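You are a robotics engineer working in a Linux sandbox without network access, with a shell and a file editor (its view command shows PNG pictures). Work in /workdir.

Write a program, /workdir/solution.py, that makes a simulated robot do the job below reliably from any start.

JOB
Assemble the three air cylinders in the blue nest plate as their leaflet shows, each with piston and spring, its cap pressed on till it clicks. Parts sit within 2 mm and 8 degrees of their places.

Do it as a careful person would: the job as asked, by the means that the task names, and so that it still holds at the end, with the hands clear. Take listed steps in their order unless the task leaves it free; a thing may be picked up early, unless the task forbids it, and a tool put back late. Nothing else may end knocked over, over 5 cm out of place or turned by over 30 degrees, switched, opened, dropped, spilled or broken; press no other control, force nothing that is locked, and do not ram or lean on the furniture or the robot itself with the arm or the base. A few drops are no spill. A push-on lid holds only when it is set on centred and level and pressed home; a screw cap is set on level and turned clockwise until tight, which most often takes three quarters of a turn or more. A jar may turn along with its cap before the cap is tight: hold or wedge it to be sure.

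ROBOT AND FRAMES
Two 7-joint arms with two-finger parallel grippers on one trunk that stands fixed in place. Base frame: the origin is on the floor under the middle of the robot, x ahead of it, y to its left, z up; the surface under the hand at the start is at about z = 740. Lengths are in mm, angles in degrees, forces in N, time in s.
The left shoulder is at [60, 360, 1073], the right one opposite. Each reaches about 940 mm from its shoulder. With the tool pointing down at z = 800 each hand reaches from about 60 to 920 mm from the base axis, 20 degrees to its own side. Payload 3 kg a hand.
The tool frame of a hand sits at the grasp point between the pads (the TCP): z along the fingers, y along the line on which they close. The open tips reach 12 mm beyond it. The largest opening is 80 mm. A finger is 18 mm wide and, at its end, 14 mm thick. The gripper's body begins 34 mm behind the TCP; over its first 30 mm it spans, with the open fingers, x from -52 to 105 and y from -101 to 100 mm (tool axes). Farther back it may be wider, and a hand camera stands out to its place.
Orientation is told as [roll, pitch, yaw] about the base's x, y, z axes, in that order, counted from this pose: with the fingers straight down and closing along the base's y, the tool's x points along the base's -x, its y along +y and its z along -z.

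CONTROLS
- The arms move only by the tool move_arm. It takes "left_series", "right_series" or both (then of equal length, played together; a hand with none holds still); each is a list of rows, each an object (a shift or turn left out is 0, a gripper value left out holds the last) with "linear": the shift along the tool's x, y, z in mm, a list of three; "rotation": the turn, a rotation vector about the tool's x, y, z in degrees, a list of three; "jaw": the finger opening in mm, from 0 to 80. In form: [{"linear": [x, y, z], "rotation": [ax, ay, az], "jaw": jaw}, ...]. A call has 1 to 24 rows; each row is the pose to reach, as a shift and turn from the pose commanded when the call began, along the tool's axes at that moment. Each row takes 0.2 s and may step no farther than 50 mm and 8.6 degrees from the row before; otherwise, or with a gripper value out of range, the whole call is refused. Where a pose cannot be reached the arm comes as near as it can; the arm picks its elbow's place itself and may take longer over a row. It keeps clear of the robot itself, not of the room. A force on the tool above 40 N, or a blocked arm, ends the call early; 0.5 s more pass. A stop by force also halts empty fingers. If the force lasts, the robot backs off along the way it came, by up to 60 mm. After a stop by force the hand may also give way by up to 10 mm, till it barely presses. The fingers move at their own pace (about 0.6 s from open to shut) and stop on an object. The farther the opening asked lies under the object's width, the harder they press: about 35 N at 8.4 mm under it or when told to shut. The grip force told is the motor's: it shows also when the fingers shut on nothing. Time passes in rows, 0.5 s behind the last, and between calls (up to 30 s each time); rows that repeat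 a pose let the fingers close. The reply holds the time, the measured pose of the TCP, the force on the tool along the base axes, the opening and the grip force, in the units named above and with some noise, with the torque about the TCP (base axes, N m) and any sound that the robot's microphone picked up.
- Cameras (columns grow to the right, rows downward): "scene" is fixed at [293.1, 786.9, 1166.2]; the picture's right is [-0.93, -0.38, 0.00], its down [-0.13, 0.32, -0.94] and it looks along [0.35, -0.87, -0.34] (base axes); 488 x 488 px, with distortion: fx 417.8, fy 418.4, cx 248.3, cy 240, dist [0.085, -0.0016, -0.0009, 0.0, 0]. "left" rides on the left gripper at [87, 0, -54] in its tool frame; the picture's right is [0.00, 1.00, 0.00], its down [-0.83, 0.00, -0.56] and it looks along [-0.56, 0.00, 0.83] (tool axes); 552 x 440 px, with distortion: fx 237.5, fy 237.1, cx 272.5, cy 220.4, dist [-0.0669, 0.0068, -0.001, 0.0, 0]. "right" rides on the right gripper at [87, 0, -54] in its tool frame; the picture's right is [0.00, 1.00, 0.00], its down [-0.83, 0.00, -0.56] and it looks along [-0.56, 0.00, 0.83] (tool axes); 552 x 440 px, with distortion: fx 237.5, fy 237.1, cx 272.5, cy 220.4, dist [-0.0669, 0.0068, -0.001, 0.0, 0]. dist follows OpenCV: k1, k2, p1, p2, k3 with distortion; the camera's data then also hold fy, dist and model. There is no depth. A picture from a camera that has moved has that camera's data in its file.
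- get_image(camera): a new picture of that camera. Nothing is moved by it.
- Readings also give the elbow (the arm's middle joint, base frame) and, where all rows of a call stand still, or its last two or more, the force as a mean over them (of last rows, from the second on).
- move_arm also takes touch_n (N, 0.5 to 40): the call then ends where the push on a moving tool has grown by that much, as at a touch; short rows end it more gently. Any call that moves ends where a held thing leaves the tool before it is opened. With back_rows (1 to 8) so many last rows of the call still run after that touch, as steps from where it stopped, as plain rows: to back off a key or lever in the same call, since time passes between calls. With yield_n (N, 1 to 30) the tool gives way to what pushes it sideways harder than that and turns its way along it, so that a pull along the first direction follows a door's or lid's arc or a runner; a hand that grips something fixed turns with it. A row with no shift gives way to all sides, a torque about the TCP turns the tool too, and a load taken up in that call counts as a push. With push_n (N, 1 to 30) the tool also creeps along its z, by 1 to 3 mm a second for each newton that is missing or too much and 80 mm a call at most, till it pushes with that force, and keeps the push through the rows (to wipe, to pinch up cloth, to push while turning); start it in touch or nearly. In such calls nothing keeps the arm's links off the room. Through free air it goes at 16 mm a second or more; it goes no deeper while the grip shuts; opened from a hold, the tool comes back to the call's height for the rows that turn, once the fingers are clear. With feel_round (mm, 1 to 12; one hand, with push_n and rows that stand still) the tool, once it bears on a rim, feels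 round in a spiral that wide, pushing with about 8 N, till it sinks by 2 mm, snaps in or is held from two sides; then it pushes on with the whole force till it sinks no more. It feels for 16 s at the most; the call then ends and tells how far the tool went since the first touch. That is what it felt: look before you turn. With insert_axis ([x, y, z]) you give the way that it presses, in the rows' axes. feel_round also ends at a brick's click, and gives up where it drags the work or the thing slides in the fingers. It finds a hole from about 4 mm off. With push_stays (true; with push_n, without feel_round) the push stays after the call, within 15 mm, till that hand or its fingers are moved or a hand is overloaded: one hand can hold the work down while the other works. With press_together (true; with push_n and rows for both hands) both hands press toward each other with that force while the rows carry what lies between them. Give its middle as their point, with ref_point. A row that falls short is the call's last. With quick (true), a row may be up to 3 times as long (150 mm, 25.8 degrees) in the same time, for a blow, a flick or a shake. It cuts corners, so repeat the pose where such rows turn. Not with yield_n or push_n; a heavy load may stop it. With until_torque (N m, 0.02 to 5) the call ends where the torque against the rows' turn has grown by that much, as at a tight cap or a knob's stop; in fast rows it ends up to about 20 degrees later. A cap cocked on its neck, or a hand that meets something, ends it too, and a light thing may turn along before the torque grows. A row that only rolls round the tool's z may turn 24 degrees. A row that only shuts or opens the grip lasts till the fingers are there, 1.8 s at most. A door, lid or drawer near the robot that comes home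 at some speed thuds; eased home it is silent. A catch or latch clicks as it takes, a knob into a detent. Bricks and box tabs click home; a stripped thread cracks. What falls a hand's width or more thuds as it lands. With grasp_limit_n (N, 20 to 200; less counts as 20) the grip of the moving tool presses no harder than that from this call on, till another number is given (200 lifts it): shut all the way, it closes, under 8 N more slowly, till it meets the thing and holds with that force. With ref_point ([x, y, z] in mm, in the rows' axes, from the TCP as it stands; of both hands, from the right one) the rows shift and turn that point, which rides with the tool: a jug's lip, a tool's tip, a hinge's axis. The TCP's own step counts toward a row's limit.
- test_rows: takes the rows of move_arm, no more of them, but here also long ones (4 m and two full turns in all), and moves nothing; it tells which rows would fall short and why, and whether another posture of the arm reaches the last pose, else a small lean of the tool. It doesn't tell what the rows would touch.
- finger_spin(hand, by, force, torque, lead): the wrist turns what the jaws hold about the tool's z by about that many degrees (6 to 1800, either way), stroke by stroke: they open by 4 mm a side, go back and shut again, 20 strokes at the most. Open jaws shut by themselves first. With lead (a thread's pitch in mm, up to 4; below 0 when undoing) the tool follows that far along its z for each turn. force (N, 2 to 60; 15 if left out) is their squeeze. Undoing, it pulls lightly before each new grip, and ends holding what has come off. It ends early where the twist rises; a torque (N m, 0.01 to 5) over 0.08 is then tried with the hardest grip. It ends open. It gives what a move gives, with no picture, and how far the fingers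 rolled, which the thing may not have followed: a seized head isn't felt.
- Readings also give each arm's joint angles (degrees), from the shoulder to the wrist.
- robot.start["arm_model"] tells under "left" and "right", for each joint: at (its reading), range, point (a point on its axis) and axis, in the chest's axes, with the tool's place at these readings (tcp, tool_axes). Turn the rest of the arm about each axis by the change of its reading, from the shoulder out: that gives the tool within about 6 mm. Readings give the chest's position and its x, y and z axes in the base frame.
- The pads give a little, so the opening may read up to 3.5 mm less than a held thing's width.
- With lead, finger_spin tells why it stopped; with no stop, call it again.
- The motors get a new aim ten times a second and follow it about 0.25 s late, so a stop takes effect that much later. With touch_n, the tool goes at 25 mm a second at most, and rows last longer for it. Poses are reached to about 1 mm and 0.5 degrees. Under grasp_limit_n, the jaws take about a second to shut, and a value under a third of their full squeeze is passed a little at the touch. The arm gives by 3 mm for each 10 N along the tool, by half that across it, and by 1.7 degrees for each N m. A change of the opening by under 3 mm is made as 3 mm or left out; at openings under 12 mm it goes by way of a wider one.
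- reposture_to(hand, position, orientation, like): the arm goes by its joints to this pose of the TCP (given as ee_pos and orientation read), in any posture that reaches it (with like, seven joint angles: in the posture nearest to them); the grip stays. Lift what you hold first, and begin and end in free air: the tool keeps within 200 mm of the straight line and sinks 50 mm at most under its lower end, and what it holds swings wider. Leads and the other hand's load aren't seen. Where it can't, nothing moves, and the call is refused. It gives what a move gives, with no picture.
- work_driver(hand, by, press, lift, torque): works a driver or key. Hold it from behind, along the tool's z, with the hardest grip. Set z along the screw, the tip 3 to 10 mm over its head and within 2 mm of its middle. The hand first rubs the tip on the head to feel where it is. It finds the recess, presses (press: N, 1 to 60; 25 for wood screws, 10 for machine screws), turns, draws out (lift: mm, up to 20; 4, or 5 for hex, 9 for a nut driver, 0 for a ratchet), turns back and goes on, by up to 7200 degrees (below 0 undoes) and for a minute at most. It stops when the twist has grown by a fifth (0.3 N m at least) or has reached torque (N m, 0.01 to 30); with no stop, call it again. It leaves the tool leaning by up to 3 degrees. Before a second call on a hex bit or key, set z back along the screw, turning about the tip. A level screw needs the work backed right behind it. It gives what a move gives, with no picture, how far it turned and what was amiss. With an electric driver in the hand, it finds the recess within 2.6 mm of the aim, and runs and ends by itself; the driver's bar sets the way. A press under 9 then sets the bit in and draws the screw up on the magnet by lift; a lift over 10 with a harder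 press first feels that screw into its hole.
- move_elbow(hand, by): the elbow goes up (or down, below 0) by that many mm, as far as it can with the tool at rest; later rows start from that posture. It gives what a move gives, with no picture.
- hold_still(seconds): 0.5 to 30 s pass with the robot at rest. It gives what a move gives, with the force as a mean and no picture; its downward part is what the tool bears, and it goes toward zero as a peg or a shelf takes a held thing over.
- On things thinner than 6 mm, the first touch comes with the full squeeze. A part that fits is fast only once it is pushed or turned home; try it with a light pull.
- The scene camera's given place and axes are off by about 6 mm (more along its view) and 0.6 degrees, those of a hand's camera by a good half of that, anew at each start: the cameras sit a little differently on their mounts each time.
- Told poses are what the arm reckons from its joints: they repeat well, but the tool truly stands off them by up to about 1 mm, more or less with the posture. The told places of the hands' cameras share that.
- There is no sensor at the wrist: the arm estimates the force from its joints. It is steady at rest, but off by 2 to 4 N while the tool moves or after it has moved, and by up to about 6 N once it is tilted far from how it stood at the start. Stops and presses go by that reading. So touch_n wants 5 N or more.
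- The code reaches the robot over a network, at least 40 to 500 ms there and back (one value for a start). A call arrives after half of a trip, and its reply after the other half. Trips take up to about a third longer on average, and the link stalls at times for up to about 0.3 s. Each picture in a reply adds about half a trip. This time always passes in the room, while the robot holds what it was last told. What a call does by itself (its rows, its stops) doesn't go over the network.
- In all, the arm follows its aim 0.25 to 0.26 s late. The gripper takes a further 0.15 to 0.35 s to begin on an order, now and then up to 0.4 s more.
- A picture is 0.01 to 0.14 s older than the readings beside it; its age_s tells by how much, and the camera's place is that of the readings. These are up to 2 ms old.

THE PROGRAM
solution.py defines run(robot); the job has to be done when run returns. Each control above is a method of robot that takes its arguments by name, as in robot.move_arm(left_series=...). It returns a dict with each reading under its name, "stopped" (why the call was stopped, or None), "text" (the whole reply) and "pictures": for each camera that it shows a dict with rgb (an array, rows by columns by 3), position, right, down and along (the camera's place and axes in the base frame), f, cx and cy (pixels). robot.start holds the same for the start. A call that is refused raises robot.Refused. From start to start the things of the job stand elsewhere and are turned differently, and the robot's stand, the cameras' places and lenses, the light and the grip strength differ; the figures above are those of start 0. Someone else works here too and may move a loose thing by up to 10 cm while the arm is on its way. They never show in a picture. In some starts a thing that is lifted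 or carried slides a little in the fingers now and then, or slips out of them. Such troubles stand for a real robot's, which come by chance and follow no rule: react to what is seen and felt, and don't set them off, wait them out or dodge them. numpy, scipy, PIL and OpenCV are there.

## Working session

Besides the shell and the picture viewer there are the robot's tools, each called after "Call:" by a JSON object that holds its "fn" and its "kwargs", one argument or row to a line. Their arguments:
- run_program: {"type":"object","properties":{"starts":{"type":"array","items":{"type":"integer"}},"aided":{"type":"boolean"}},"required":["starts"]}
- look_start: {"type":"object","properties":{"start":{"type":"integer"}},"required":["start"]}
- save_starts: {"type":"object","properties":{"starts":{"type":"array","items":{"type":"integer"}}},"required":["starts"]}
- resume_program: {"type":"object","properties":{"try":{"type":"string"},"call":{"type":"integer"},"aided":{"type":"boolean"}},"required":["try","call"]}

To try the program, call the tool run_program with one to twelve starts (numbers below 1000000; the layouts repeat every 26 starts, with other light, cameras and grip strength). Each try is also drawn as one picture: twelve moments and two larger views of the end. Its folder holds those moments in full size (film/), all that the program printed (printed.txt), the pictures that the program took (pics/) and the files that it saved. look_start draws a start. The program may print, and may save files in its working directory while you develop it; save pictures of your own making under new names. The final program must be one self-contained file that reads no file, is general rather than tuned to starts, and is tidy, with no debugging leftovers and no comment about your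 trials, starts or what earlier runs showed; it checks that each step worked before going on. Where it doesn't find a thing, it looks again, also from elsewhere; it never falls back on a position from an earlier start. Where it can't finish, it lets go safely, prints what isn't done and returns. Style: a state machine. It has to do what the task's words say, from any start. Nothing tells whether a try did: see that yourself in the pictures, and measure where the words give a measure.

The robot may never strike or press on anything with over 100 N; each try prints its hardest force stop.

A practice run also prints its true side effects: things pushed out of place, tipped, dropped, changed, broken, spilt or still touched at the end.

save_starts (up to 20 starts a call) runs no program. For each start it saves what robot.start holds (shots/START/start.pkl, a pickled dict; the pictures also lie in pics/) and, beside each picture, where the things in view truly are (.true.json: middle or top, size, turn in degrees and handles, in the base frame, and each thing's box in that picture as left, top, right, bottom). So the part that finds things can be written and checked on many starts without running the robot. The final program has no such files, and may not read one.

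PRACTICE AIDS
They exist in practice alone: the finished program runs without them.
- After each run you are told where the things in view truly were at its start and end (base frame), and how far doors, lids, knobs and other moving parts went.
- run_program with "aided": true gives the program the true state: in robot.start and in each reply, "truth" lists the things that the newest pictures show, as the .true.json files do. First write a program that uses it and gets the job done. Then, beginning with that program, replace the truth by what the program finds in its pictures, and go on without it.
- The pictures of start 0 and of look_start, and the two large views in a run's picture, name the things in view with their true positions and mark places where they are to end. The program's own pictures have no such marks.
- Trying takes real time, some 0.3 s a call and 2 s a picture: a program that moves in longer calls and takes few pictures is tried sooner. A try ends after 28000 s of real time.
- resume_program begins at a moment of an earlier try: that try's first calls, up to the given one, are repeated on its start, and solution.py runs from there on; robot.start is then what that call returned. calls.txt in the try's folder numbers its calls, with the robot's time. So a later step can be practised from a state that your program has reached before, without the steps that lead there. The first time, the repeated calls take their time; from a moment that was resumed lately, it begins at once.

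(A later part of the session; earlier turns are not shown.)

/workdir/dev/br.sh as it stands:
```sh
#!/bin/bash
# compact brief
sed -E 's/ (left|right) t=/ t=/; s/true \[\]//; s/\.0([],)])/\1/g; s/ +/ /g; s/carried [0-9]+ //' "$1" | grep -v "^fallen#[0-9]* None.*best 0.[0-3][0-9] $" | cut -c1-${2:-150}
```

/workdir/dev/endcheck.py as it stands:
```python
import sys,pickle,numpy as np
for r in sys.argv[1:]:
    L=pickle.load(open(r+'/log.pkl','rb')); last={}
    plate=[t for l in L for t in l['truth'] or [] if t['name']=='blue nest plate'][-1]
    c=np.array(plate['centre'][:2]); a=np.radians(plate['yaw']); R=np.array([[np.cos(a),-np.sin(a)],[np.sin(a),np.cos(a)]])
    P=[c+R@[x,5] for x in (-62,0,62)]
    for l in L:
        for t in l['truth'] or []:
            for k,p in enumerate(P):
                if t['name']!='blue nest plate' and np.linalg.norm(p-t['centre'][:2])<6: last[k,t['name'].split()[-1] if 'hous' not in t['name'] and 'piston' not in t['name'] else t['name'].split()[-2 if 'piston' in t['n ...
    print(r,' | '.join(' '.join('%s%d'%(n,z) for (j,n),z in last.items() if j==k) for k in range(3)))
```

```bash
cd /workdir && for r in runs/029_start*; do echo "== $r"; dev/br.sh $r/brief.txt | cut -c1-170 | head -14; tail -1 $r/brief.txt; done; python3 dev/endcheck.py runs/029_start*
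```

```text
== runs/029_start74
SLID#55 white
[3] set_down t=276
!! Slipped carry cap [619.4 -0.4 817.3] (this 198) stopped in row 6 (right hand): the held thing left the tool; the commanded pose is now the measured
[9] search t=523
fallen#94 cap [586.9 -14.1 778.6] tilt 29 bear 78 score 0.76 true [([587, -13, 779], 26, 146)]
fallen#98 cap [587.3 -14. 778.7] tilt 29 bear 82 score 0.77 true [([587, -13, 779], 26, 146)]
[9] grasp t=596 yaw 82 lean -25
[9] set_down t=615
!! Slipped carry cap [630.5 57.2 818.6] (this 195) stopped in row 5 (left hand): the held thing left the tool; the commanded pose is now the measured 
[11] search t=747
[11] set_down t=910
[11] set_down t=1070
[11] set_down t=1230
!! Slipped carry cap [625.6 47.7 818.3] (this 279) stopped in row 10 (left hand): the held thing left the tool; the commanded pose is now the measured
carried 8614
== runs/029_start75
[5] set_down t=365
[8] set_down t=502
!! Slipped set_down spring [757.1 305.1 818.1] (this 266) stopped in row 9 (left hand): the held thing left the tool; the commanded pose is now the me
[8] search t=507
fallen#85 spring [739.4 272.7 746.4] tilt 90 bear -1 score 0.72 true [([739, 274, 746], 90, 87)]
fallen#89 spring [739.4 272.5 746.4] tilt 90 bear -0 score 0.75 true [([739, 274, 746], 90, 87)]
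[8] grasp t=554 yaw -0 lean 20
[8] set_down t=573
carried 6646
carried 6646
== runs/029_start76

carried 5494
carried 5494
== runs/029_start77
!! Slipped grasp black [592.9 156.3 820.9] (this 59) stopped in row 4 (left hand): the held thing left the tool; the commanded pose is now the measure
[2] search t=234
!! Slipped carry spring [582. -43. 816.5] (this 200) stopped in row 6 (right hand): the held thing left the tool; the commanded pose is now the measur
[6] search t=431
carried 5247
carried 5247
== runs/029_start78
[2] set_down t=259
[4] set_down t=378
carried 6222
carried 6222
== runs/029_start79

carried 5579
carried 5579
== runs/029_start80
!! Slipped grasp white [381.1 33. 836.5] (this 59) stopped in row 5 (left hand): the held thing left the tool; the commanded pose is now the measured 
[3] search t=307
fallen#63 white [404.8 -2.9 747.5] tilt 101 bear -51 score 0.66 true [([404, -3, 747], 101, -151)]
fallen#67 white [404.9 -3. 747.5] tilt 101 bear -51 score 0.66 true [([404, -3, 747], 101, -151)]
[3] grasp t=359 yaw -51 lean 0
[3] set_down t=380
[3] search t=399
fallen#78 white [416. 228.8 747.2] tilt 101 bear 65 score 0.66 true [([415, 228, 747], 101, -32)]
fallen#82 white [415.9 228.6 747.1] tilt 101 bear 64 score 0.68 true [([415, 228, 747], 101, -32)]
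[3] grasp t=452 yaw -116 lean 20
[3] set_down t=478
!! Slipped grasp spring [712.4 11.2 817.2] (this 61) stopped in row 6 (left hand): the held thing left the tool; the commanded pose is now the measure
[8] search t=738
carried 7476
carried 7476
== runs/029_start81
[11] set_down t=615
carried 4913
carried 4913
== runs/029_start82
SLID#69 spring
[6] set_down t=430
!! Slipped carry cap [504.2 168.2 817.6] (this 230) stopped in row 8 (left hand): the held thing left the tool; the commanded pose is now the measured
[9] search t=595
carried 6878
carried 6878
== runs/029_start83

carried 4717
carried 4717
== runs/029_start84
[3] search t=287
[3] search t=310
[5] search_everywhere t=415
carried 5806
carried 5806
== runs/029_start85

carried 5429
carried 5429
runs/029_start74 red762 white772 spring765 cap777 | silver762 white772 spring765 cap777 | black762 brass772 spring765 cap789
runs/029_start75 red762 white772 spring765 cap777 | silver762 white772 spring765 cap777 | black762 brass772 spring765 cap777
runs/029_start76 red762 white772 spring765 cap777 | silver762 white772 spring765 cap777 | black762 brass772 spring765 cap777
runs/029_start77 red762 white772 spring765 cap777 | silver762 white772 spring765 cap777 | black762 brass772 spring765 cap777
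runs/029_start78 red762 white772 spring765 cap777 | silver762 white772 spring765 cap777 | black762 brass772 spring765 cap777
runs/029_start79 red762 white772 spring765 cap777 | silver762 white772 spring765 cap777 | black762 brass772 spring765 cap777
runs/029_start80 red762 white772 spring765 cap777 | silver762 white772 spring765 cap777 | black762 brass772 spring765 cap777
runs/029_start81 red762 white772 spring765 cap777 | silver762 white772 spring765 cap777 | black762 brass772 spring765 cap777
runs/029_start82 red762 white772 spring765 cap777 | silver762 white772 spring765 cap777 | black762 brass772 spring765 cap777
runs/029_start83 red762 white772 spring765 cap777 | silver762 white772 spring765 cap777 | black762 brass772 spring765 cap777
runs/029_start84 red762 white772 spring765 cap777 | silver762 white772 spring765 cap777 | black762 brass772 spring765 cap777
runs/029_start85 red762 white772 spring765 cap777 | silver762 white772 spring765 cap777 | black762 brass772 spring765 cap777
```

```bash
cd /workdir && grep -n "Slipped" runs/029_start74/brief.txt | cut -c1-80; awk '/\[10\] check/{f=1} f{print}' runs/029_start74/brief.txt | cut -c1-230 | head -150
```

```text
3:!! Slipped carry cap [619.4  -0.4 817.3] carried 4553 (this 198) stopped in ro
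10:!! Slipped carry cap [630.5  57.2 818.6] carried 5954 (this 195) stopped in r
15:!! Slipped carry cap [625.6  47.7 818.3] carried 8614 (this 279) stopped in r
```

```bash
cd /workdir && awk '/\[11\] choose/{f=1} f{print}' runs/029_start74/printed.txt | cut -c1-230 | head -150
```

```text
[11] choose right t=718  
[11] inspect_part left t=254  cap [663.1 184.5]
    locate#109 ['cap'] [662.8 185.  740. ] d [-0.3  0.5] score 0.97 slant 15
[11] grasp left t=729 yaw -16 lean 0 
    locate#110 ['cap'] [663.5 185.3 740. ] d [0.7 0.4] score 0.94 slant 49
[11] carry left t=742  
      call [630.1  57.8 800.1] F [0.1, 0.3, -2.5] w 0.0  stopped in row 5 (left hand): the held thing left the tool; the commanded pose is now the measured one 
  !! Slipped carry cap [630.5  57.2 818.6] carried 5954 (this 195) stopped in row 5 (left hand): the held thing left the tool; the commanded pose is now the measured one
[11] let_go_of_nothing left t=745  
Cap of the black cylinder: it has slipped out of the fingers.
Cap of the black cylinder: looking for the part.
[11] search left t=747  
    plate#115 [-1.2  0.2  0. ] 0.20 support 0.99
    plate#115 [-1.1  0.4  0.3] 0.20 support 0.85
    plate#115 [-1.2  0.8 -0.3] 0.20 support 0.89
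    plate#115 [-1.2  0.2 -0. ] 0.57 support 0.99
    plate#115 [-1.1  0.4  0.3] 0.57 support 0.85
    plate#115 [-1.2  0.8 -0.3] 0.57 support 0.89
    parts cap(682,82)0.95 spring(498,19)0.41 spring(497,-32)0.39 spring(543,565)0.40 spring(642,565)0.35 lost {}
[11] seek_fallen left t=757  
[11] choose left t=757  
[11] inspect_part left t=757  cap [682.1  82.8]
    locate#116 ['cap'] [682.4  82.9 740. ] d [0.3 0. ] score 0.98 slant 16
[11] grasp left t=764 yaw -24 lean 0 
    locate#117 ['cap'] [680.1  83.5 740. ] d [-2.3  0.6] score 0.65 slant 48
[11] carry left t=777  
    plate#118 [0.5 0.1 0.1] 0.02 support 0.83
    locate#118 ['housing'] [587.1  87.7 750. ] d [-0.2 -0.1] score 0.86 slant 14
[11] insert left t=781 yaw -47 lean 0 
      call [ -0.1  -0.2 798.7] F [0.1, -0.2, -2.4] w 38.0 6  
      call [  0.   -0.5 796.5] F [0.9, 0.0, -1.2] w 38.0 6  
      call [  0.4   0.1 794. ] F [-0.3, 0.1, -0.7] w 38.0 6  
      call [  0.3   0.  793.1] F [-1.0, -0.6, -0.5] w 38.0 6  
      call [  0.1   0.3 782.6] F [-1.0, 0.0, -1.1] w 38.0 6  
      call [  0.1   0.  780.4] F [-1.7, -0.1, -1.3] w 38.0 6  
      call [  0.3   0.2 779. ] F [-1.5, -0.1, -1.1] w 38.0 6  
      call [ -0.2  -0.7 776.5] F [-0.2, -0.8, -1.1] w 38.0 6  
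      call [  0.5   0.1 775. ] F [-0.9, -0.5, 0.4] w 38.0 6 stopped in row 4 (left hand): TOUCH 
      call [  0.6  -0.5 780.2] F [0.2, -0.4, -1.1] w 38.0 6  
      call [  1.    0.5 778.3] F [-0.6, -0.9, -1.0] w 38.0 6  
      call [  0.6   0.  777.2] F [-0.8, -0.5, -1.1] w 38.0 6  
      call [  1.2   0.  775.1] F [-1.0, -0.8, 0.1] w 38.0 6 stopped in row 4 (left hand): TOUCH 
      call [  0.5   0.8 780.8] F [-1.0, -1.8, -1.7] w 38.0 6  
      call [  0.1   0.3 778.2] F [-0.8, -1.3, -1.5] w 38.0 6  
      call [  0.3   0.4 777.2] F [-1.5, -0.8, -0.4] w 38.0 6  
      call [  0.7   0.5 774.8] F [-1.3, -0.9, 1.2] w 38.0 6 stopped in row 5 (left hand): TOUCH 
      call [ -0.4   0.9 780.7] F [-0.3, -0.2, -1.6] w 38.0 6  
      call [ -0.3   0.9 778.4] F [-0.6, -0.9, -0.2] w 38.0 6  
      call [ -0.2   0.8 776.9] F [-0.6, -1.4, 0.4] w 38.0 6  
      call [  0.    0.8 774.5] F [1.2, -1.3, 1.4] w 38.0 6 stopped in row 5 (left hand): TOUCH 
      call [ -1.4   0.  780.5] F [0.4, -0.3, -2.9] w 38.0 6  
      call [ -0.7  -0.4 777.9] F [-0.2, 0.4, -1.9] w 38.0 6  
      call [ -0.9  -0.3 777. ] F [0.3, 0.1, -1.4] w 38.0 6  
      call [ -0.6  -0.2 774.8] F [-0.3, 0.1, -0.4] w 38.0 6 stopped in row 4 (left hand): TOUCH 
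      call [ -0.5  -1.1 780.8] F [-1.4, 0.3, -1.4] w 38.0 6  
      call [ -0.5  -0.9 778.4] F [-1.2, 0.5, 0.2] w 38.0 6  
      call [ -0.4  -1.  777. ] F [-0.7, 0.6, 0.2] w 38.0 6  
      call [ -0.3  -1.  774.7] F [-1.2, 0.5, 1.1] w 38.0 6 stopped in row 5 (left hand): TOUCH 
      call [  0.1  -1.1 779.9] F [-0.9, -0.4, -0.9] w 38.0 6  
      call [  1.   -1.5 779. ] F [-0.4, -0.6, -0.4] w 38.0 6  
      call [  0.7  -0.1 776.8] F [-1.0, -0.3, -0.3] w 38.0 6  
      call [  0.3  -0.9 774.6] F [-0.5, 1.0, 0.6] w 38.0 6 stopped in row 3 (left hand): TOUCH 
      call [  1.5  -0.1 780.8] F [-0.9, 0.3, -2.0] w 38.0 6  
      call [  1.6  -0.2 778. ] F [-0.1, 0.7, -0.8] w 38.0 6  
      call [  1.4   0.2 777.1] F [-0.1, 1.0, -0.9] w 38.0 6  
      call [  1.8  -0.1 775.1] F [-0.5, 0.6, 0.8] w 38.0 6 stopped in row 5 (left hand): TOUCH 
      call [  0.7   0.7 780.8] F [0.4, 1.0, -0.9] w 38.0 6  
      call [  1.2   1.6 778.3] F [0.4, 0.5, 0.4] w 38.0 6  
      call [  1.4   1.4 777. ] F [0.5, 0.2, 0.6] w 38.0 6  
      call [  1.5   0.8 774.8] F [0.1, 0.5, 1.0] w 38.0 6 stopped in row 5 (left hand): TOUCH 
      call [  0.1   1.2 780. ] F [2.0, 1.1, -0.3] w 38.0 6  
      call [  0.    1.3 779.1] F [1.5, 0.3, 0.2] w 38.0 6  
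      call [  0.    1.2 776.7] F [0.7, 0.3, -0.1] w 38.0 6  
      call [  0.3   1.1 775. ] F [0.2, 0.1, -0.4] w 38.0 6 stopped in row 5 (left hand): TOUCH 
      call [ -1.3   0.7 780.8] F [2.3, 0.9, -1.5] w 38.0 6  
      call [ -1.4   0.7 778.3] F [1.5, 0.8, -0.8] w 38.0 6  
      call [ -1.3   0.6 777.4] F [1.4, 1.0, -1.2] w 38.0 6  
      call [ -0.6   1.6 774.8] F [1.6, 0.5, -0.4] w 38.0 6 stopped in row 6 (left hand): TOUCH 
      call [ -1.3  -0.3 780.6] F [0.6, 0.6, -1.6] w 37.8 6  
      call [ -1.2  -0.3 778.5] F [1.0, 1.0, -0.3] w 37.8 6  
      call [ -1.2  -0.3 776.9] F [1.5, 0.7, 0.0] w 37.8 6  
      call [ -1.4  -0.1 774.8] F [1.0, 0.5, -0.3] w 37.8 6 stopped in row 5 (left hand): TOUCH 
      call [ -0.6  -1.2 780.7] F [-0.1, 0.9, -0.3] w 37.8 6  
      call [ -0.5  -1.3 778.8] F [-0.5, 0.9, 0.4] w 37.8 6  
      call [ -0.9  -0.6 776.8] F [-0.1, 0.5, 0.6] w 37.8 6  
      call [ -1.2  -1.5 774.8] F [-1.0, 0.2, 0.9] w 37.8 6 stopped in row 5 (left hand): TOUCH 
      call [  0.2  -1.  780.8] F [-1.0, 0.8, -2.1] w 37.8 6  
      call [  0.1  -2.  778.3] F [-1.5, 1.9, -2.0] w 37.8 6  
      call [ -0.1  -2.  776.2] F [-1.7, 0.6, -0.6] w 37.8 6  
      call [  0.5  -1.2 774.9] F [-1.5, -0.3, 0.5] w 37.8 6 stopped in row 3 (left hand): TOUCH 
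      call [  1.4  -0.7 780.6] F [-1.7, -1.1, -2.2] w 37.8 6  
      call [  1.1  -0.9 778.2] F [-1.3, -0.2, -2.3] w 37.8 6  
      call [  1.3  -0.9 777.1] F [-1.3, -0.1, -1.6] w 37.8 6  
      call [  1.6  -1.1 774.3] F [-1.7, -1.2, -1.0] w 37.8 6 stopped in row 6 (left hand): TOUCH 
Cap of the black cylinder: it does not go in.
[11] set_down left t=910  
    put_down [425. 135.] yaw -32 lean 0 tilt 0
      call [425.4 134.7 739.8] F [-1.2, 0.4, 0.6] w 37.8 6 stopped in row 10 (left hand): TOUCH 
[11] seek_fallen left t=922  
[11] choose left t=922  
[11] inspect_part left t=922  cap [425.4 134.7]
    locate#134 ['cap'] [425.8 134.8 740. ] d [0.3 0.1] score 0.96 slant 16
[11] grasp left t=924 yaw -32 lean 0 
    locate#135 ['cap'] [425.9 134.9 740. ] d [0.1 0.1] score 0.62 slant 49
[11] carry left t=937  
    plate#136 [-0.1 -0.   0. ] -0.02 support 0.84
    locate#136 ['housing'] [587.5  87.8 750. ] d [0.3 0. ] score 0.87 slant 14
[11] insert left t=942 yaw -47 lean 0 
      call [  0.1   0.  798.7] F [0.6, 0.7, -1.0] w 37.8 6  
      call [ -0.    0.  796.4] F [-0.3, 1.3, -0.3] w 37.8 6  
      call [  0.2  -0.1 794.3] F [0.1, 0.9, 0.0] w 37.8 6  
      call [  0.2  -0.1 792.9] F [0.1, 1.0, -0.1] w 37.8 6  
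      call [ -0.1  -0.1 782.3] F [0.8, -0.2, -1.0] w 37.8 6  
      call [  0.1  -0.2 780.5] F [0.0, -0.2, -0.9] w 37.8 6  
      call [ -0.    0.  778.5] F [-0.4, 0.1, -1.4] w 37.8 6  
      call [ -0.2   0.  776.9] F [-0.9, 0.5, -1.7] w 37.8 6  
      call [ -0.   -0.3 775.1] F [-0.6, 0.8, 0.2] w 37.8 6 stopped in row 3 (left hand): TOUCH 
      call [  1.4   0.6 780.3] F [-0.3, -0.9, -2.0] w 37.8 6  
      call [  1.2  -0.2 779.3] F [-0.4, -0.2, -1.6] w 37.8 6  
      call [  0.7   0.  776.5] F [0.0, 0.5, -0.7] w 37.8 6  
      call [  0.6  -0.2 774.9] F [-0.1, 0.7, -1.4] w 37.8 6 stopped in row 4 (left hand): TOUCH 
      call [  0.3   1.  780.9] F [-0.9, -0.3, -0.4] w 37.8 6  
      call [  0.4   1.  778.3] F [-0.8, 0.7, 0.6] w 37.8 6  
      call [  0.4   0.9 777.2] F [-0.6, 0.6, 0.7] w 37.8 6  
      call [  0.8   0.7 775. ] F [0.2, 1.1, 1.8] w 37.8 6 stopped in row 5 (left hand): TOUCH 
      call [ -0.6   0.2 780.9] F [-0.7, 1.3, -2.2] w 37.8 6  
      call [ -0.8   0.3 778.6] F [-1.2, 1.1, -0.4] w 37.8 6  
      call [ -0.1   1.4 776.5] F [-2.0, 0.8, 0.2] w 37.8 6  
      call [  0.2   1.  774.9] F [-0.9, -0.4, -0.5] w 37.8 6 stopped in row 5 (left hand): TOUCH 
      call [ -1.   -0.2 780.7] F [-1.2, 1.6, -2.2] w 37.8 6  
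      call [ -0.6  -0.1 778.1] F [-1.6, 1.3, -1.2] w 37.8 6  
      call [ -0.7   0.  777.3] F [-1.2, 1.0, -0.9] w 37.8 6  
      call [ -0.4   0.1 774.9] F [1.1, 1.2, -1.0] w 37.8 6 stopped in row 6 (left hand): TOUCH 
      call [ -0.6  -0.4 780.7] F [0.5, 0.1, -1.2] w 37.8 6  
      call [ -0.3  -0.6 778.6] F [0.0, -0.4, -1.0] w 37.8 6  
      call [ -0.5  -0.6 777.1] F [0.2, 0.0, -0.7] w 37.8 6  
      call [ -0.3  -0.5 774.6] F [-0.1, 0.4, 0.2] w 37.8 6 stopped in row 5 (left hand): TOUCH 
      call [  0.6  -0.6 780.8] F [-1.1, 0.6, -1.8] w 37.8 6  
      call [  0.7  -0.8 777.7] F [-1.8, 0.6, -0.9] w 37.8 6  
      call [  0.6  -0.7 776.9] F [-1.5, 0.9, -1.1] w 37.8 6  
      call [  0.8  -0.9 774.7] F [-0.5, 0.6, 0.1] w 37.8 6 stopped in row 6 (left hand): TOUCH 
      call [  1.7  -0.5 780.9] F [-0.1, 0.6, -1.0] w 37.8 6  
      call [  2.2   0.5 778.1] F [-0.1, -0.1, 0.9] w 37.8 6  
      call [  1.7  -0.5 777.3] F [0.5, 1.0, 1.6] w 37.8 6  
      call [  1.4  -0.3 774.7] F [-0.4, 0.9, 0.3] w 37.8 6 stopped in row 6 (left hand): TOUCH 
      call [  1.3   0.4 780.9] F [-0.7, 0.9, -0.9] w 37.8 6  
      call [  1.    1.4 778.6] F [0.0, 0.9, -1.6] w 37.8 6  
      call [  0.9   1.2 776.4] F [0.5, 0.9, -0.8] w 37.8 6  
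      call [  1.2   1.3 774.8] F [0.3, 0.4, 0.6] w 37.8 6 stopped in row 3 (left hand): TOUCH 
      call [ -0.2   1.4 781. ] F [-0.6, -0.4, -3.0] w 37.8 6  
```

```bash
cd /workdir && cat src/d_parts.py
```

```text
# ---------------------------------------------------------------- the parts

@dataclass(frozen=True)
class Shape:
    """A round part. Heights count from its foot, as it stands upright."""
    tiers: tuple            # its body as stacked cylinders: (radius, lowest, highest)
    rings: tuple            # the round edges seen from above: (radius, height, first and last angle from the far side)
    likely: float           # the least score at which a picture may be showing it
    walls: tuple = ()       # its straight edges: (radius, lowest, highest)
    face: tuple = ()        # where its colour shows: (radius, height)
    hollows: tuple = ()     # its bores: (radius, height of the floor)
    lines: tuple = ()       # round edges other than the rims of the tiers: (radius, height)
    tips: float = 0.0       # how far down the fingertips reach when they hold it
    lying: float = 90.0     # its tilt when it lies on its side
    steady: float = 30.0    # the tilt from which it rocks back onto its foot

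    @property
    def radius(self):
        return max(tier[0] for tier in self.tiers)

    @property
    def height(self):
        return self.tiers[-1][2]

    @property
    def width(self):
        """Its width where it is held."""
        return 2.0 * self.tiers[-1][0]

    @cached_property
    def body(self):
        """Points on its surface."""
        return np.vstack([ring_edges(z * UP, r, np.arange(0.0, 360, 15 if r > 10 else 45))[:, :3]
                          for radius, low, high in self.tiers for r in (radius, radius / 2)
                          for z in np.linspace(low, high, 2 + int((high - low) / 8))])

    @cached_property
    def contour(self):
        """All its edges for a camera on the side of +x: points, tangents, and the length that each point shows.

        The lengths come in one row for every 5 degrees between the part's axis and the line of sight.
        """
        edges, lengths = [], []
        for radius, z in [(r, z) for r, *ends in self.tiers for z in ends] + list(self.lines):
            count = int(6 + radius)
            edges += list(ring_edges(z * UP, radius - 0.2, (np.arange(count) + 0.5) * 360 / count))
            lengths += [2 * np.pi * radius / count] * count
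        for radius, low, high in self.tiers:
            count = max(2, int((high - low) / 3.5))
            edges += [(0, side * radius, low + (k + 0.5) * (high - low) / count, *UP)
                      for side in (-1, 1) for k in range(count)]
            lengths += [(high - low) / count] * 2 * count
        points, tangents = np.hsplit(np.array(edges), 2)
        sights = np.array([direction(angle)[[1, 2, 0]] for angle in range(0, 181, 5)])[:, None]
        probes = points + np.array([1, 2, 4, 7, 11, 16])[:, None, None, None] * sights
        radii, heights = np.hypot(probes[..., 0], probes[..., 1]), probes[..., 2]
        hidden = np.any([(radii < r - 0.3) & (heights > low) & (heights < high) for r, low, high in self.tiers], (0, 1))
        return points, tangents, ~hidden * np.linalg.norm(np.cross(sights, tangents), axis=-1) * lengths


def piston_shape(radius, lying, steady):
    return Shape(((radius, 0, 6), (4, 6, 38)), ((radius, 6.0, -180, 180), (2.9, 38.0, -80, 80)), 0.64,
                 walls=((4.0, 9, 35),), face=(radius - 2, 6), tips=25.0, lying=lying, steady=steady)


HOUSING = Shape(((20, 0, 25),), ((19.8, 24.8, -180, 180), (13.6, 24.8, -180, 180)), 0.7, walls=((20.0, 3, 23),),
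                face=(17, 25), hollows=((13.6, 21), (10, 3)), lines=((13.8, 25),), tips=11.5)
CAP = Shape(((13.3, 0, 3.5), (20, 3.5, 11.6)), ((19.8, 11.5, -180, 180), (4.5, 11.6, -180, 180)), 0.75,
            face=(12, 11.6), hollows=((4.5, 0),), lines=((4.7, 0), (4.7, 11.6)), tips=6.0)
SPRING = Shape(((6.4, 0, 11.5),), ((6.2, 11.0, -100, 100), (4.6, 11.0, 100, 260), (6.2, 0.8, 110, 250)), 0.3,
               walls=((6.2, 1, 11),), face=(5.5, 10), hollows=((4.6, 0),), lines=((4.8, 0), (4.8, 11.5)), tips=4.5)
COIL_PITCH = 1.85
POCKET = Shape(((20.4, 0, 8),), ((20.4, 8.0, -180, 180),), 0.5)
ROD_IN_BORE = Shape(((4, 0, 38),), ((3.7, 37.7, -80, 80),), 0.68, walls=((4, 20, 36),))
ROD_END = Shape(((4, 16, 38),), (), 0.38)
COIL_IN_BORE = Shape(((6.4, 0, 11.5),), ((6.3, 11, 70, 290),), 0.58)
SHAPES = {"red": HOUSING, "silver": HOUSING, "black": HOUSING, "cap": CAP, "spring": SPRING,
          "white": piston_shape(10, 100.5, 28), "brass": piston_shape(8, 97.0, 20)}


def frames(axes, toward=np.array([0.8, 0.6, 0.01])):
    """Right-handed frames, as rows: the third is the given axis, the first points as near as it can to `toward`."""
    second = unit(np.cross(axes, toward))
    return np.stack([np.cross(second, axes), second, axes], -2)


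def tilt_of(axes):
    return np.degrees(np.arccos(np.clip(axes[..., 2], -1, 1)))


@dataclass(eq=False)
class Part:
    kind: str
    foot: np.ndarray
    score: float = 1.0
    axis: np.ndarray = field(default_factory=UP.copy)

    @property
    def shape(self):
        return SHAPES[self.kind]

    @property
    def sure(self):
        return self.score > 0.6

    @property
    def middle(self):
        return self.foot + self.shape.height / 2 * self.axis

    @property
    def body(self):
        return self.foot + self.shape.body @ frames(self.axis)

    @property
    def fallen(self):
        return tilt_of(self.axis) > 1 or self.foot[2] > TABLE + 1


def colour_fits(kind, colour):
    red, blue, light = colour[..., 0] / colour[..., 1], colour[..., 2] / colour[..., 1], colour.mean(-1)
    grey = (0.75 < red) & (red < 1.5) & (0.68 < blue) & (blue < 1.2)
    return {"red": (red > 1.8) & (blue > 0.5), "cap": (blue > 1.25) & (red < 0.8),
            "brass": (red > 1.05) & (blue < 0.62), "black": grey & (light < 85), "silver": grey & (light > 80),
            "white": grey & (light > 80), "spring": grey}[kind]


def face_colour(view, shape, foot):
    radius, z = shape.face
    return view.colour(ring_edges(foot + z * UP, radius, np.arange(0.0, 360, 10))[:, :3])


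def outline(shape, toward):
    """The edges that a camera sees of an upright part, from its foot; `toward` leads from there to the camera."""
    away, reach = bearing(-toward), max(np.hypot(*toward[:2]), 1e-3)
    edges = []
    for radius, z, first, last in shape.rings:
        count = max(6, int((last - first) / 360 * (12 + 2.4 * radius)))
        ring = ring_edges(z * UP, radius, away + first + (np.arange(count) + 0.5) * (last - first) / count)
        rod, _, top = shape.tiers[-1]
        if rod < radius and z < top:
            beyond, beside = (ring[:, :3] @ direction(away + a) for a in (0, 90))
            shadow = rod + 1 + reach * (top - z) / max(toward[2] - top, 1.0)
            ring = ring[(beyond < 0) | (np.abs(beside) > rod + 1.5) | (beyond > shadow)]
        edges.append(ring)
    for radius, low, high in shape.walls:
        if reach > radius + 2:
            count = int(min((high - low) * reach / np.linalg.norm(toward) / 1.6, 14))
            for side in (-1, 1):
                foot = radius * direction(away + 180 + side * np.degrees(np.arccos(radius / reach)))
                edges += [np.r_[foot + z * UP, UP][None] for z in np.linspace(low, high, count)]
    return np.vstack(edges)


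def outline_scores(view, shape, feet):
    """How well the picture's edges follow a part's outline at each of some nearby places (-1 to 1)."""
    middle = feet.mean(0)
    edges = outline(shape, view.eye - middle)
    _, normal = edge_pixels(view, middle + edges[:, :3], edges[:, 3:])
    doubled = np.stack([normal[:, 0] ** 2 - normal[:, 1] ** 2, 2 * normal[:, 0] * normal[:, 1]], -1)
    uv = view.project(feet[:, None] + edges[:, :3])
    seen = view.sees(uv)
    fit = np.sum(sample(view.grain, uv) * doubled, -1) * seen
    return fit.sum(1) / np.maximum(seen.sum(1), 0.5 * len(edges))


def coil_scores(view, feet):
    """How much each place shows a spring's dark core within a glinting rim (-1 to 1)."""
    def light(radius, z):
        ring = ring_edges(z * UP, radius, np.arange(0.0, 360, 15))[:, :3]
        return np.log(sample(view.smooth, view.project(feet[:, None] + ring)).mean(-1) + 25)

    core, rim, around = light(1.2, 6), light(5.3, 10.5), light(10, 7)
    glint = np.percentile(rim, 90, axis=1) - np.median(around, axis=1)
    return np.clip(np.minimum(rim.mean(1) - core.mean(1), 4 * glint - 0.2), -1, 1)


def upright_scores(view, shape, feet):
    scores = outline_scores(view, shape, feet)
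    return 0.6 * scores + 0.4 * coil_scores(view, feet) if shape is SPRING else scores


def places_around(guess, reach, step):
    return level_grid(guess[:2] - reach, guess[:2] + reach + 0.01, guess[2], step).reshape(-1, 3)


def best_place(views, shape, guess, reach, step):
    """The foot point near a guess at which an upright part fits the pictures best, and its score."""
    feet = places_around(guess, reach, step)
    scores = np.average([upright_scores(view, shape, feet) for view in views], 0,
                        [np.cos(np.radians(view.slant(guess))) ** 8 for view in views])
    return feet[np.argmax(scores)], float(scores.max())


def locate(view, shape, guess, reach):
    """The exact foot point of an upright part that stands within `reach` of a guess, and its score."""
    foot, score = best_place([view], shape, guess, reach, 0.5)
    edges = outline(shape, view.eye - foot)
    place, _ = fit_edges([view], lambda x, _: (at_height(x, foot[2]) + edges[:, :3], edges[:, 3:]),
                         foot[:2], (1.0, 1.0), (2.5, 2, 1.5))
    return at_height(place, foot[2]), score


def coil_in_bore(view, foot):
    """How clearly a picture shows a spring's bright top turn around a rod."""
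    foot, score = best_place([view], COIL_IN_BORE, foot, 1.0, 0.5)
    angles = bearing(view.eye - foot) + np.arange(-100.0, 101, 10)
    turn_of_wire, beside = (np.log(sample(view.smooth, view.project(
        ring_edges(foot + 11 * UP, radius, angles)[:, :3])) + 25).mean() for radius in (5.6, 7.8))
    return (score + turn_of_wire - beside) / 2


def round_spots(view, shape, low, high):
    """Foot points at which the picture shows circles like a part's."""
    z = shape.rings[0][1]
    grid = level_grid(np.maximum(low, view.eye[:2] - 230) - 25, np.minimum(high, view.eye[:2] + 230) + 25,
                      TABLE + z, 1.0)
    if min(grid.shape[:2]) < 50:
        return []
    uv = view.project(grid)
    image = cv2.GaussianBlur(np.log(sample(view.smooth, uv) + 25), (0, 0), 0.7)
    edges = edge_field(image, 0.022) * view.sees(uv)[..., None]
    y, x = np.mgrid[-23:24, -23:24]
    ring = sum(np.exp(-0.5 * ((np.hypot(x, y) - r) / 0.6) ** 2) / r for r, h, *_ in shape.rings if abs(h - z) < 1)
    score = sum(cv2.filter2D(edges[..., k], -1, ring * wave(2 * np.arctan2(y, x)) / ring.sum())
                for k, wave in enumerate((np.cos, np.sin)))
    return [at_height(p, TABLE) for p in grid[peaks(score, 0.33)]]


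def dark_specks(image):
    """How much darker each place of an image of the table (1.5 mm a pixel) is than a ring close around it."""
    radius = 1.5 * np.hypot(*np.mgrid[-5:6, -5:6])
    inner, outer = radius < 2.5, (radius > 4.4) & (radius < 7.5)
    return cv2.filter2D(np.log(image.mean(2) + 25), -1, outer / outer.sum() - inner / inner.sum())[..., None]


def small_blobs(image):
    """How much each place of an image of the table (1.5 mm a pixel) is like a small thing on bare ground."""
    radius = 1.5 * np.hypot(*np.mgrid[-12:13, -12:13])
    inner, outer = radius < 5.5, (radius > 12) & (radius < 18)
    return cv2.filter2D(stand_out(image), -1, inner / inner.sum() - outer / outer.sum())[..., None]


def find_parts(views, low, high, is_open):
    """The upright parts that the pictures show within a rectangle, where `is_open` allows them to stand."""
    grid = level_grid(np.array(low) - 30, np.array(high) + 30, TABLE + 6, 1.5)
    cues = from_above(views, grid, lambda image: np.dstack([dark_specks(image), small_blobs(image)]))
    small = [at_height(p, TABLE) for p in grid[peaks(cues[..., 0], 0.12) | peaks(cues[..., 1], 0.3)]]
    round_ones = {shape: [p for view in views for p in round_spots(view, shape, low, high)]
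                  for shape in (HOUSING, CAP, SHAPES["white"])}
    parts = []
    for kinds in (("cap",), ("red", "black", "silver"), ("white",), ("brass",), ("spring",)):
        shape = SHAPES[kinds[0]]
        tried, found = [], []
        for spot in round_ones.get(shape, []) + (small if shape.radius < 15 else []):
            inside = np.all(spot[:2] > low) and np.all(spot[:2] < high) and is_open(spot)
            near = [view for view in views if inside and view.sees_around(spot + 6 * UP, shape.radius / 2)]
            if not near or any(flat_distance(spot, other) < 3 for other in tried):
                continue
            tried.append(spot)
            near = sorted(near, key=lambda view: view.slant(spot))[:3]
            foot, score = best_place(near, shape, spot, 5, 1.0)
            colour = face_colour(near[0], shape, foot)
            found += [Part(kind, foot, score) for kind in kinds if colour_fits(kind, colour)][:1]
        for part in sorted(found, key=lambda part: -part.score):
            apart = all(flat_distance(part.foot, p.foot) > part.shape.radius + p.shape.radius - 1 for p in parts)
            if apart and part.score > shape.likely:
                parts.append(part)
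    return parts


# ---------------------------------------------------------------- fallen parts

class Relief:
    """The height of the table, the plate and the upright parts around a place: what a fallen part may rest on."""

    def __init__(self, centre, plate, parts):
        self.corner = centre[:2] - 220
        grid = level_grid(self.corner, self.corner + 440, 0.0, 1.0)
        heights = np.where(plate.gap(grid) > 0, TABLE, PLATE_TOP)
        for colour in POCKETS:
            heights[np.linalg.norm((grid - plate.pocket(colour))[..., :2], axis=-1) < POCKET_RADIUS] = HOUSING_SEAT
        for part in parts:
            radii, top = np.linalg.norm((grid - part.foot)[..., :2], axis=-1), np.full_like(heights, -100)
            for radius, *_, z in part.shape.tiers + part.shape.hollows:
                top[radii < radius] = z
            heights = np.maximum(heights, part.foot[2] + top)
        self.heights = cv2.erode(heights.astype(np.float32), np.ones((3, 3), np.uint8))

    def under(self, points):
        return sample(self.heights, points[..., :2] - self.corner, cv2.INTER_NEAREST)

    def settle(self, shape, middles, axes):
        """Brings poses to rest: on level ground as the part can stay there, else just on what is under it."""
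        def lay(axes):
            points = middles[:, None] + (shape.body - shape.height / 2 * UP) @ frames(axes)
            ground = self.under(points)
            return np.ptp(ground, axis=1) < 1, np.max(ground - points[..., 2], axis=1)

        stable = np.array([0.0, shape.lying] + [180.0] * (shape.width == 2 * shape.radius))
        tilts = np.radians(stable[np.argmin(np.abs(tilt_of(axes)[:, None] - stable), axis=1)])[:, None]
        laid = np.sin(tilts) * unit(axes * [1, 1, 0]) + np.cos(tilts) * UP
        (level, sunk), (_, leaning) = lay(laid), lay(axes)
        lift = np.where(level, sunk, np.clip(0.0, leaning - 1, leaning + 3))
        return middles + lift[:, None] * UP, np.where(level[:, None], laid, axes)


def coil_rhythm(view, middles, frame):
    """For each pose of a spring, how clearly its near side shows light and dark at the coil's pitch (0 to 1)."""
    heights = np.arange(-5.0, 5.01, 0.5)
    ends = np.array([5.6 * direction(angle) + z * UP for z in (-5, 5) for angle in (-35, 0, 35)])
    low, high = np.split(view.project(middles[:, None] + ends @ frame)[:, :, None], 2, 1)
    light = np.log(sample(view.rgb, low + (high - low) * (0.5 + heights[:, None] / 10)).sum(-1) + 75.0).mean(1)
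    change = np.diff(light) - np.diff(light).mean(1, keepdims=True)
    beat = np.abs(np.mean(change * np.exp(2j * np.pi * heights[1:] / COIL_PITCH), 1))
    return np.minimum(3.2 * beat ** 2 / (change.var(1) + 0.02 ** 2), 1)


def contour_evidence(views, shape, relief, middles, axes):
    """For each pose, the length of contour that the pictures bear out and the length that they should show."""
    points, tangents, lengths = shape.contour
    borne = shown = 0.0
    for view in views:
        sight = unit(view.eye - middles)
        frame = frames(axes, sight)
        edge = middles[:, None] + (points - shape.height / 2 * UP) @ frame
        uv = view.project(edge)
        along = unit(tangents @ (view.project(middles[:, None] + frame) - view.project(middles)[:, None]))
        grain = sample(view.grain, uv)
        fit = grain[..., 0] * (along[..., 1] ** 2 - along[..., 0] ** 2) - 2 * grain[..., 1] * np.prod(along, -1)
        polar = np.degrees(np.arccos(np.clip(np.sum(sight * axes, 1), -1, 1)))
        nearer = edge + 7 * sight[:, None]
        weight = lengths[np.round(polar / 5).astype(int)] * view.sees(uv) * (nearer[..., 2] > relief.under(nearer))
        borne, shown = borne + np.sum(weight * fit, 1), shown + weight.sum(1)
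        if shape is SPRING:
            coils = 3 * weight.sum(1) * np.sin(np.radians(polar)) ** 6
            borne, shown = borne + coils * coil_rhythm(view, middles, frame), shown + coils
    return borne, shown


def colour_share(views, kind, middles, axes):
    """For each pose, how much of what the pictures show there has the part's colour (0 to 1)."""
    shape = SHAPES[kind]
    core = np.vstack([ring_edges((low + k * (high - low) - shape.height / 2) * UP, 0.6 * radius,
                                 np.array([0.0, 120, 240]) + 120 * k)[:, :3]
                      for radius, low, high in shape.tiers for k in (0.25, 0.75)])
    fitting = seen = 0.0
    for view in views:
        uv = view.project(middles[:, None] + core @ frames(axes))
        visible = view.sees(uv)
        fitting += np.sum(colour_fits(kind, sample(view.smooth, uv) + 1) * visible, 1)
        seen += visible.sum(1)
    return fitting / np.maximum(seen, 1.5 * len(core))


def fit_standing_spring(views, spots):
    """The spring that stands on one of these spots, by the two pictures that show it best; None if there is none."""
    for _ in range(2):
        scores = np.sort([upright_scores(view, SPRING, spots) for view in views], 0)[-2:].mean(0)
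        foot = spots[np.argmax(scores)]
        spots = places_around(foot, 2, 0.5)
    return Part("spring", foot, scores.max()) if scores.max() > 0.5 else None


def fit_wedged_piston(views, kind, relief, floor):
    """The piston that leans in a bore, found by its rod alone; None if there is none."""
    rng = np.random.default_rng(0)
    best, spread = np.array([0.0, 0.0, 2.5, 0.0, 0.0]), np.array([1.0, 1.0, 1.5, 0.45, 0.45])
    for narrowing in ((1, 1, 1, 1, 1), (1, 1, 1, 0.15, 0.15), (0.4, 0.4, 0.4, 0.05, 0.05)):
        poses = best + spread * narrowing * rng.normal(size=(4000, 5))
        feet, axes = floor + poses[:, :3], unit(np.c_[poses[:, 3:], np.ones(len(poses))])
        borne, shown = contour_evidence(views, ROD_END, relief, feet + ROD_END.height / 2 * axes, axes)
        scores = borne / (shown + 20) - 0.005 * np.sum(poses[:, :2] ** 2, 1)
        k = np.argmax(scores)
        best = poses[k]
    return Part(kind, feet[k], scores[k], axes[k]) if scores[k] > ROD_END.likely else None


def fit_fallen(views, kind, relief, grid, likely, possible):
    """The pose that explains the pictures best; two masks of a grid tell where its middle may be.

    Many likely poses are drawn at random. The better ones are then shaken by less and less, and each keeps
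    what improves it.
    """
    shape, spots, rng = SHAPES[kind], grid[likely & possible], np.random.default_rng(0)
    doubt = 0.5 * shape.contour[2].sum(1).mean()

    def in_batches(work, middles, axes):
        results = [work(middles[k:k + 4000], axes[k:k + 4000]) for k in range(0, len(axes), 4000)]
        return [np.concatenate(column) for column in zip(*results)]

    def settle(middles, axes):
        middles, axes = relief.settle(shape, middles, axes)
        cells = (middles - grid[0, 0])[:, :2] / (grid[1, 1] - grid[0, 0])[:2]
        allowed = sample(possible.astype(np.uint8), cells, cv2.INTER_NEAREST)
        return middles, axes, colour_share(views, kind, middles, axes) * allowed

    def weigh(middles, axes):
        borne, shown = contour_evidence(views, shape, relief, middles, axes)
        return (borne - 0.15 * shown) / np.sqrt(shown + doubt), borne / (shown + doubt)

    count = min(40 * len(spots) + 3000, 160000)
    middles, axes, share = in_batches(settle, spots[rng.integers(len(spots), size=count)]
                                      + rng.uniform(-1, 1, (count, 3)), unit(rng.normal(size=(count, 3))))
    kept = np.argsort(-np.minimum(share, 0.7), kind="stable")[:40000]
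    middles, axes, share = middles[kept], axes[kept], share[kept]
    merit, score = in_batches(weigh, middles, axes)
    poses = [middles, axes, merit * np.minimum(share, 0.6), score, share]
    for number, brood, shake in ((2000, 4, 2.0), (800, 8, 1.6), (300, 15, 1.2), (100, 30, 0.9), (40, 50, 0.7),
                                 (10, 100, 0.5), (3, 200, 0.3), (1, 300, 0.2)):
        kept = np.argsort(-poses[2])[:number]
        noise = shake * rng.normal(size=(2, len(kept), brood, 3)) * (np.arange(brood) > 0)[:, None]
        middles, axes, share = in_batches(settle, (poses[0][kept, None] + noise[0]).reshape(-1, 3),
                                          unit(poses[1][kept, None] + noise[1] / 12).reshape(-1, 3))
        merit, score = in_batches(weigh, middles, axes)
        merit *= np.minimum(share, 0.6)
        best = np.arange(len(kept)) * brood + merit.reshape(-1, brood).argmax(1)
        poses = [column[best] for column in (middles, axes, merit, score, share)]
    middle, axis, _, score, share = (column[0] for column in poses)
    return Part(kind, middle - shape.height / 2 * axis, score * min(share / 0.5, 1), axis)


# ---------------------------------------------------------------- the leaflet

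@dataclass
class Leaflet:
    """The leaflet leans back from its lower edge: the middle of that edge, and the bearing away from the robot."""
    foot: np.ndarray
    yaw: float

    def covers(self, points):
        local = (points - self.foot) @ turn(self.yaw * UP)
        return (local[..., 0] > -4) & (np.abs(local[..., 1]) < 225)

    @cached_property
    def body(self):
        """Points on its face; higher up they go on to both sides, where more may stand in the same row."""
        points = [(0.55 * up - 7, beside, up) for up in range(0, 280, 14) for beside in range(-700, 701, 14)
                  if abs(beside) < 230 or up > 110]
        return self.foot + np.array(points) @ turn(self.yaw * UP).T


def find_leaflet(views):
    """Finds the leaflet's lower edge: the longest straight step from dark to white across the table's far side."""
    step = 4.0
    grid = level_grid((660, -560), (1000, 660), TABLE, step)
    white = np.log(from_above(views, grid).min(2) + 25)
    matches = []
    for yaw in np.arange(-16.0, 16.1, 1.0):
        beyond, beside, _ = np.moveaxis(level_grid((-88, -216), (88.1, 216.1), 0.0, step) @ turn(yaw * UP), -1, 0)
        kernel = np.sign(beyond) * (np.abs(beyond) < 20) * (np.abs(beside) < 210)
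        score = cv2.filter2D(white, -1, kernel / np.abs(kernel).sum(), borderType=cv2.BORDER_REPLICATE)
        _, best, _, (column, row) = cv2.minMaxLoc(score[50:-50, 10:-10])
        matches.append((best, yaw, grid[row + 50, column + 10]))
    best, yaw, foot = max(matches, key=lambda match: match[0])
    return Leaflet(foot, yaw)
```

```bash
cd /workdir && cat dev/t_f4.py | head -60; cat dev/data.py | head -60; cat dev/trace.py | head -120
```

```text
import sys; sys.path.insert(0,'dev')
from t_fall import *
def cases(run):
    L=pickle.load(open(f'runs/{run}/log.pkl','rb'))
    for i,l in enumerate(L):
        if 'fallen' in l:
            f=l['fallen']; ls=L[i+1-f['n']:i+1]
            b=Bench(); b.plate=Plate(*l['plate']); b.done=leaflet_steps()[:int(l['tag'].split()[0])]; b.parts=[Part(*p) for p in l['parts']]
            yield i,b,[view(x) for x in ls],f,ls
if __name__=='__main__':
    rows=[]
    for run,ids in (('016_start6',(65,111,129,133,73)),('015_start12',(75,))):
        for i,b,vs,f,ls in cases(run):
            if i in ids:
                p=b.find_fallen(vs,['spring'],f['centre'],f['reach']); print(i,p.middle,p.score)
                rows.append(np.hstack([np.hstack([draw(v,p,20,4),draw(v,Part('spring',p.foot),20,4)*0+cv2.resize(v.rgb[...,::-1][int(round(v.project(p.middle)[1]))-20:int(round(v.project(p.middle)[1]))+20,int(round(v.project(p.middle)[0]))-20:int(round(v.project(p.middle)[0]))+20],None,fx=4,fy=4,interpolation=cv2.INTER_CUBIC)]) for v in (vs+vs)[:4]]))
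    cv2.imwrite('/tmp/s.png',np.vstack(rows))
import sys,glob,pickle; sys.path.insert(0,'/workdir/dev')
from cam import *
KEY=['housing','piston','spring','end cap']
def logs(pat='runs/007_*'):
    return {f.split('/')[-2]:pickle.load(open(f,'rb')) for f in sorted(glob.glob('/workdir/'+pat+'/log.pkl'))}


# ======== development tracing
import pickle, time, traceback
np.set_printoptions(precision=1,suppress=True,linewidth=220)
LOG=[]; STATE=['']; JOB=[None]; T0=time.time(); OUT=[]; BRIEF=[]
def P(*a):
    OUT.append(' '.join(map(str,a))); print(*a,flush=True)
def B(*a):
    P(*a); BRIEF.append(OUT[-1].strip())
NAME={'red cylinder housing':'red','silver cylinder housing':'silver','black cylinder housing':'black','white piston':'white','small brass piston':'brass','return spring':'spring','blue end cap':'cap'}
def _truth(kind,near,r=40):
    seen={}
    for l in LOG[-4:]:
        for t in l['truth'] or []:
            if NAME.get(t['name'])==kind and flat_distance(t['centre'],near)<r: seen[tuple(t['centre'])]=(t['centre'],t['tilt'],t['yaw'])
    return list(seen.values())
def _look(self):
    rep=self.robot.get_image(camera=self.side); picture=rep['pictures'][self.side]
    class R:
        def get_image(s,camera): return rep
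    robot,self.robot=self.robot,R()
    view=_look0(self); self.robot=robot
    j=JOB[0]; ld=self.load
    LOG.append(dict(tag='%d %s'%(len(j.bench.done),STATE[0]),hand=self.side,pic=picture,pos=self.read('ee_pos'),ori=self.read('orientation'),width=self.opening,truth=rep.get('truth'),mount=self.mount.value.copy(),load=ld and dict(kind=j.part.kind,grip=ld.grip,axis=ld.axis),plate=j.bench.plate and (j.bench.plate.centre,j.bench.plate.yaw),target=j.target,bias=self.bias,parts=[(p.kind,p.foot,p.score) for p in j.bench.parts],lost=dict(j.bench.lost)))
    return view
_look0=Hand.look; Hand.look=_look
_send0=Hand.send; NCALL=[0]; CARRIED=[0.0,0.0]
def _send(self,rows,**o):
    p0=self.position
    try: return _send0(self,rows,**o)
    finally:
        if self.load: CARRIED[0]+=np.linalg.norm(self.position-p0); CARRIED[1]+=np.linalg.norm(self.position-p0)
        else: CARRIED[1]=0
        JOINTS.append((self.side,STATE[0],self.position,self.pose.yaw,self.pose.lean,self.read('joint angles'),self.read('joint angles')-self.easy_joints(self.pose),self.read('elbow')))
        r=self.reply; extra=[l for l in r['text'].split('\n') if not l.startswith(('left','right','chest','time','stopped','stops so'))]
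        if r['stopped'] or extra or (o.get('touch_n') and STATE[0] in('insert','press')):
            j=JOB[0]; f=self.foot if self.load else self.position
            P('      call',f-(at_height(j.target,0) if j.target is not None and STATE[0] in('insert','press') else 0),'F',r[self.side+'_ft_force'],'w',self.opening,o.get('touch_n',''),(r['stopped'] or '').replace('the force on the tool changed by as much as was asked; the commanded pose now lies on the row\'s line, as far along as the tool got','TOUCH')[:200],extra or '')
Hand.send=_send
_locate0=locate
def locate(view,shape,guess,reach):
    f,s=_locate0(view,shape,guess,reach)
    P('    locate#%d'%(len(LOG)-1),[k for k,v in {**SHAPES,'housing':HOUSING,'pocket':POCKET}.items() if v is shape][-1:],f,'d',(f-guess)[:2],'score %.2f slant %.0f'%(s,view.slant(f))); return f,s
_fp0=fit_plate
def fit_plate(view,guess,empty,**k):
    p,s=_fp0(view,guess,empty,**k); P('    plate#%d'%(len(LOG)-1),p.centre-guess.centre,'%.2f support %.2f'%(p.yaw-guess.yaw,s)); return p,s
_cal0=calibrate
def calibrate(views,guess,empty):
    p,s=_cal0(views,guess,empty); P('    cal',views[0].mount.value,p.centre,'%.1f'%p.yaw,np.round(100*s)); return p,s
_coil0=coil_in_bore
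def coil_in_bore(view,foot):
    s=_coil0(view,foot); P('    coil %.2f'%s); return s
_note0=Bench.note
def _note(self,*a,**k):
    _note0(self,*a,**k); P('    parts',' '.join('%s(%d,%d)%.2f'%(p.kind,*p.foot[:2],p.score) for p in self.parts),'lost',dict(self.lost))
Bench.note=_note
_ff0=Bench.find_fallen
def _ff(self,views,kinds,centre,reach):
    p=_ff0(self,views,kinds,centre,reach); LOG[-1]['fallen']=dict(n=len(views),kinds=kinds,centre=centre,reach=reach)
    B('    fallen#%d'%(len(LOG)-1),*((p.kind,p.middle,'tilt %.0f bear %.0f score %.2f'%(tilt_of(p.axis),bearing(p.axis),p.score)) if p else ('None',centre[:2],'best %.2f'%BEST[0])),'true',_truth(p.kind if p else kinds[0],centre,75 if reach>20 else 15)); BEST[0]=0; return p
BEST=[0]; _fit0=fit_fallen
def fit_fallen(*a):
    p=_fit0(*a); BEST[0]=max(BEST[0],p.score); return p
_uw0=Hand.unwind
def _uw(self):
    B('    UNWIND',self.side,self.position,self.read('joint angles')); _uw0(self); B('      ->',self.read('joint angles'))
Hand.unwind=_uw
JOINTS=[]
Bench.find_fallen=_ff
_pd0=Bench.put_down
def _pd(self,hand,spot,lean):
    p=_pd0(self,hand,spot,lean)
    if p: P('    put_down',spot[:2],'yaw %.0f lean %.0f tilt %.0f'%(p.yaw,p.lean,tilt_of(p.axes@hand.load.axis)))
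    return p
Bench.put_down=_pd
def _wrap(name):
    f=getattr(Job,name)
    def g(self):
        STATE[0]=name; h=self.hand
        (B if name in 'search search_everywhere follow_plate set_down back_off'.split() or name=='grasp' and self.part.fallen else P)('[%d] %s %s t=%.0f'%(len(self.bench.done),name,h.side,h.reply['time']), ('yaw %.0f lean %.0f'%(self.plan.yaw,self.plan.lean)) if name in('grasp','insert') else '', ('%s %s'%(self.part.kind,self.part.foot[:2])) if name=='inspect_part' else '')
        try: return f(self)
        except (Slipped,Blocked) as e: B('  !!',type(e).__name__,name,self.part and self.part.kind,self.hand.position,'carried %.0f (this %.0f)'%tuple(CARRIED),(self.hand.reply['stopped'] or '')[:110]); raise
    setattr(Job,name,g)
for _n in STATES: 
    if hasattr(Job,_n): _wrap(_n)
_hs0=Load.has_slid
def _hs(self,later):
    r=_hs0(self,later)
    if r: B('    SLID#%d'%(len(LOG)-1),JOB[0].part.kind)
    return r
Load.has_slid=_hs
def main(robot): JOB[0].run()
def run(robot):
    JOB[0]=Job(robot)
    try: main(robot)
    except Exception: B(traceback.format_exc())
    pickle.dump(LOG,open('log.pkl','wb')); pickle.dump(JOINTS,open('joints.pkl','wb'))
    open('brief.txt','w').write('\n'.join(BRIEF)+'\ncarried %.0f\n'%CARRIED[0])
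    print(('\n'+' '*400)*7+'\n'+OUT[-1],'done',len(JOB[0].bench.done),JOB[0].trouble)
```

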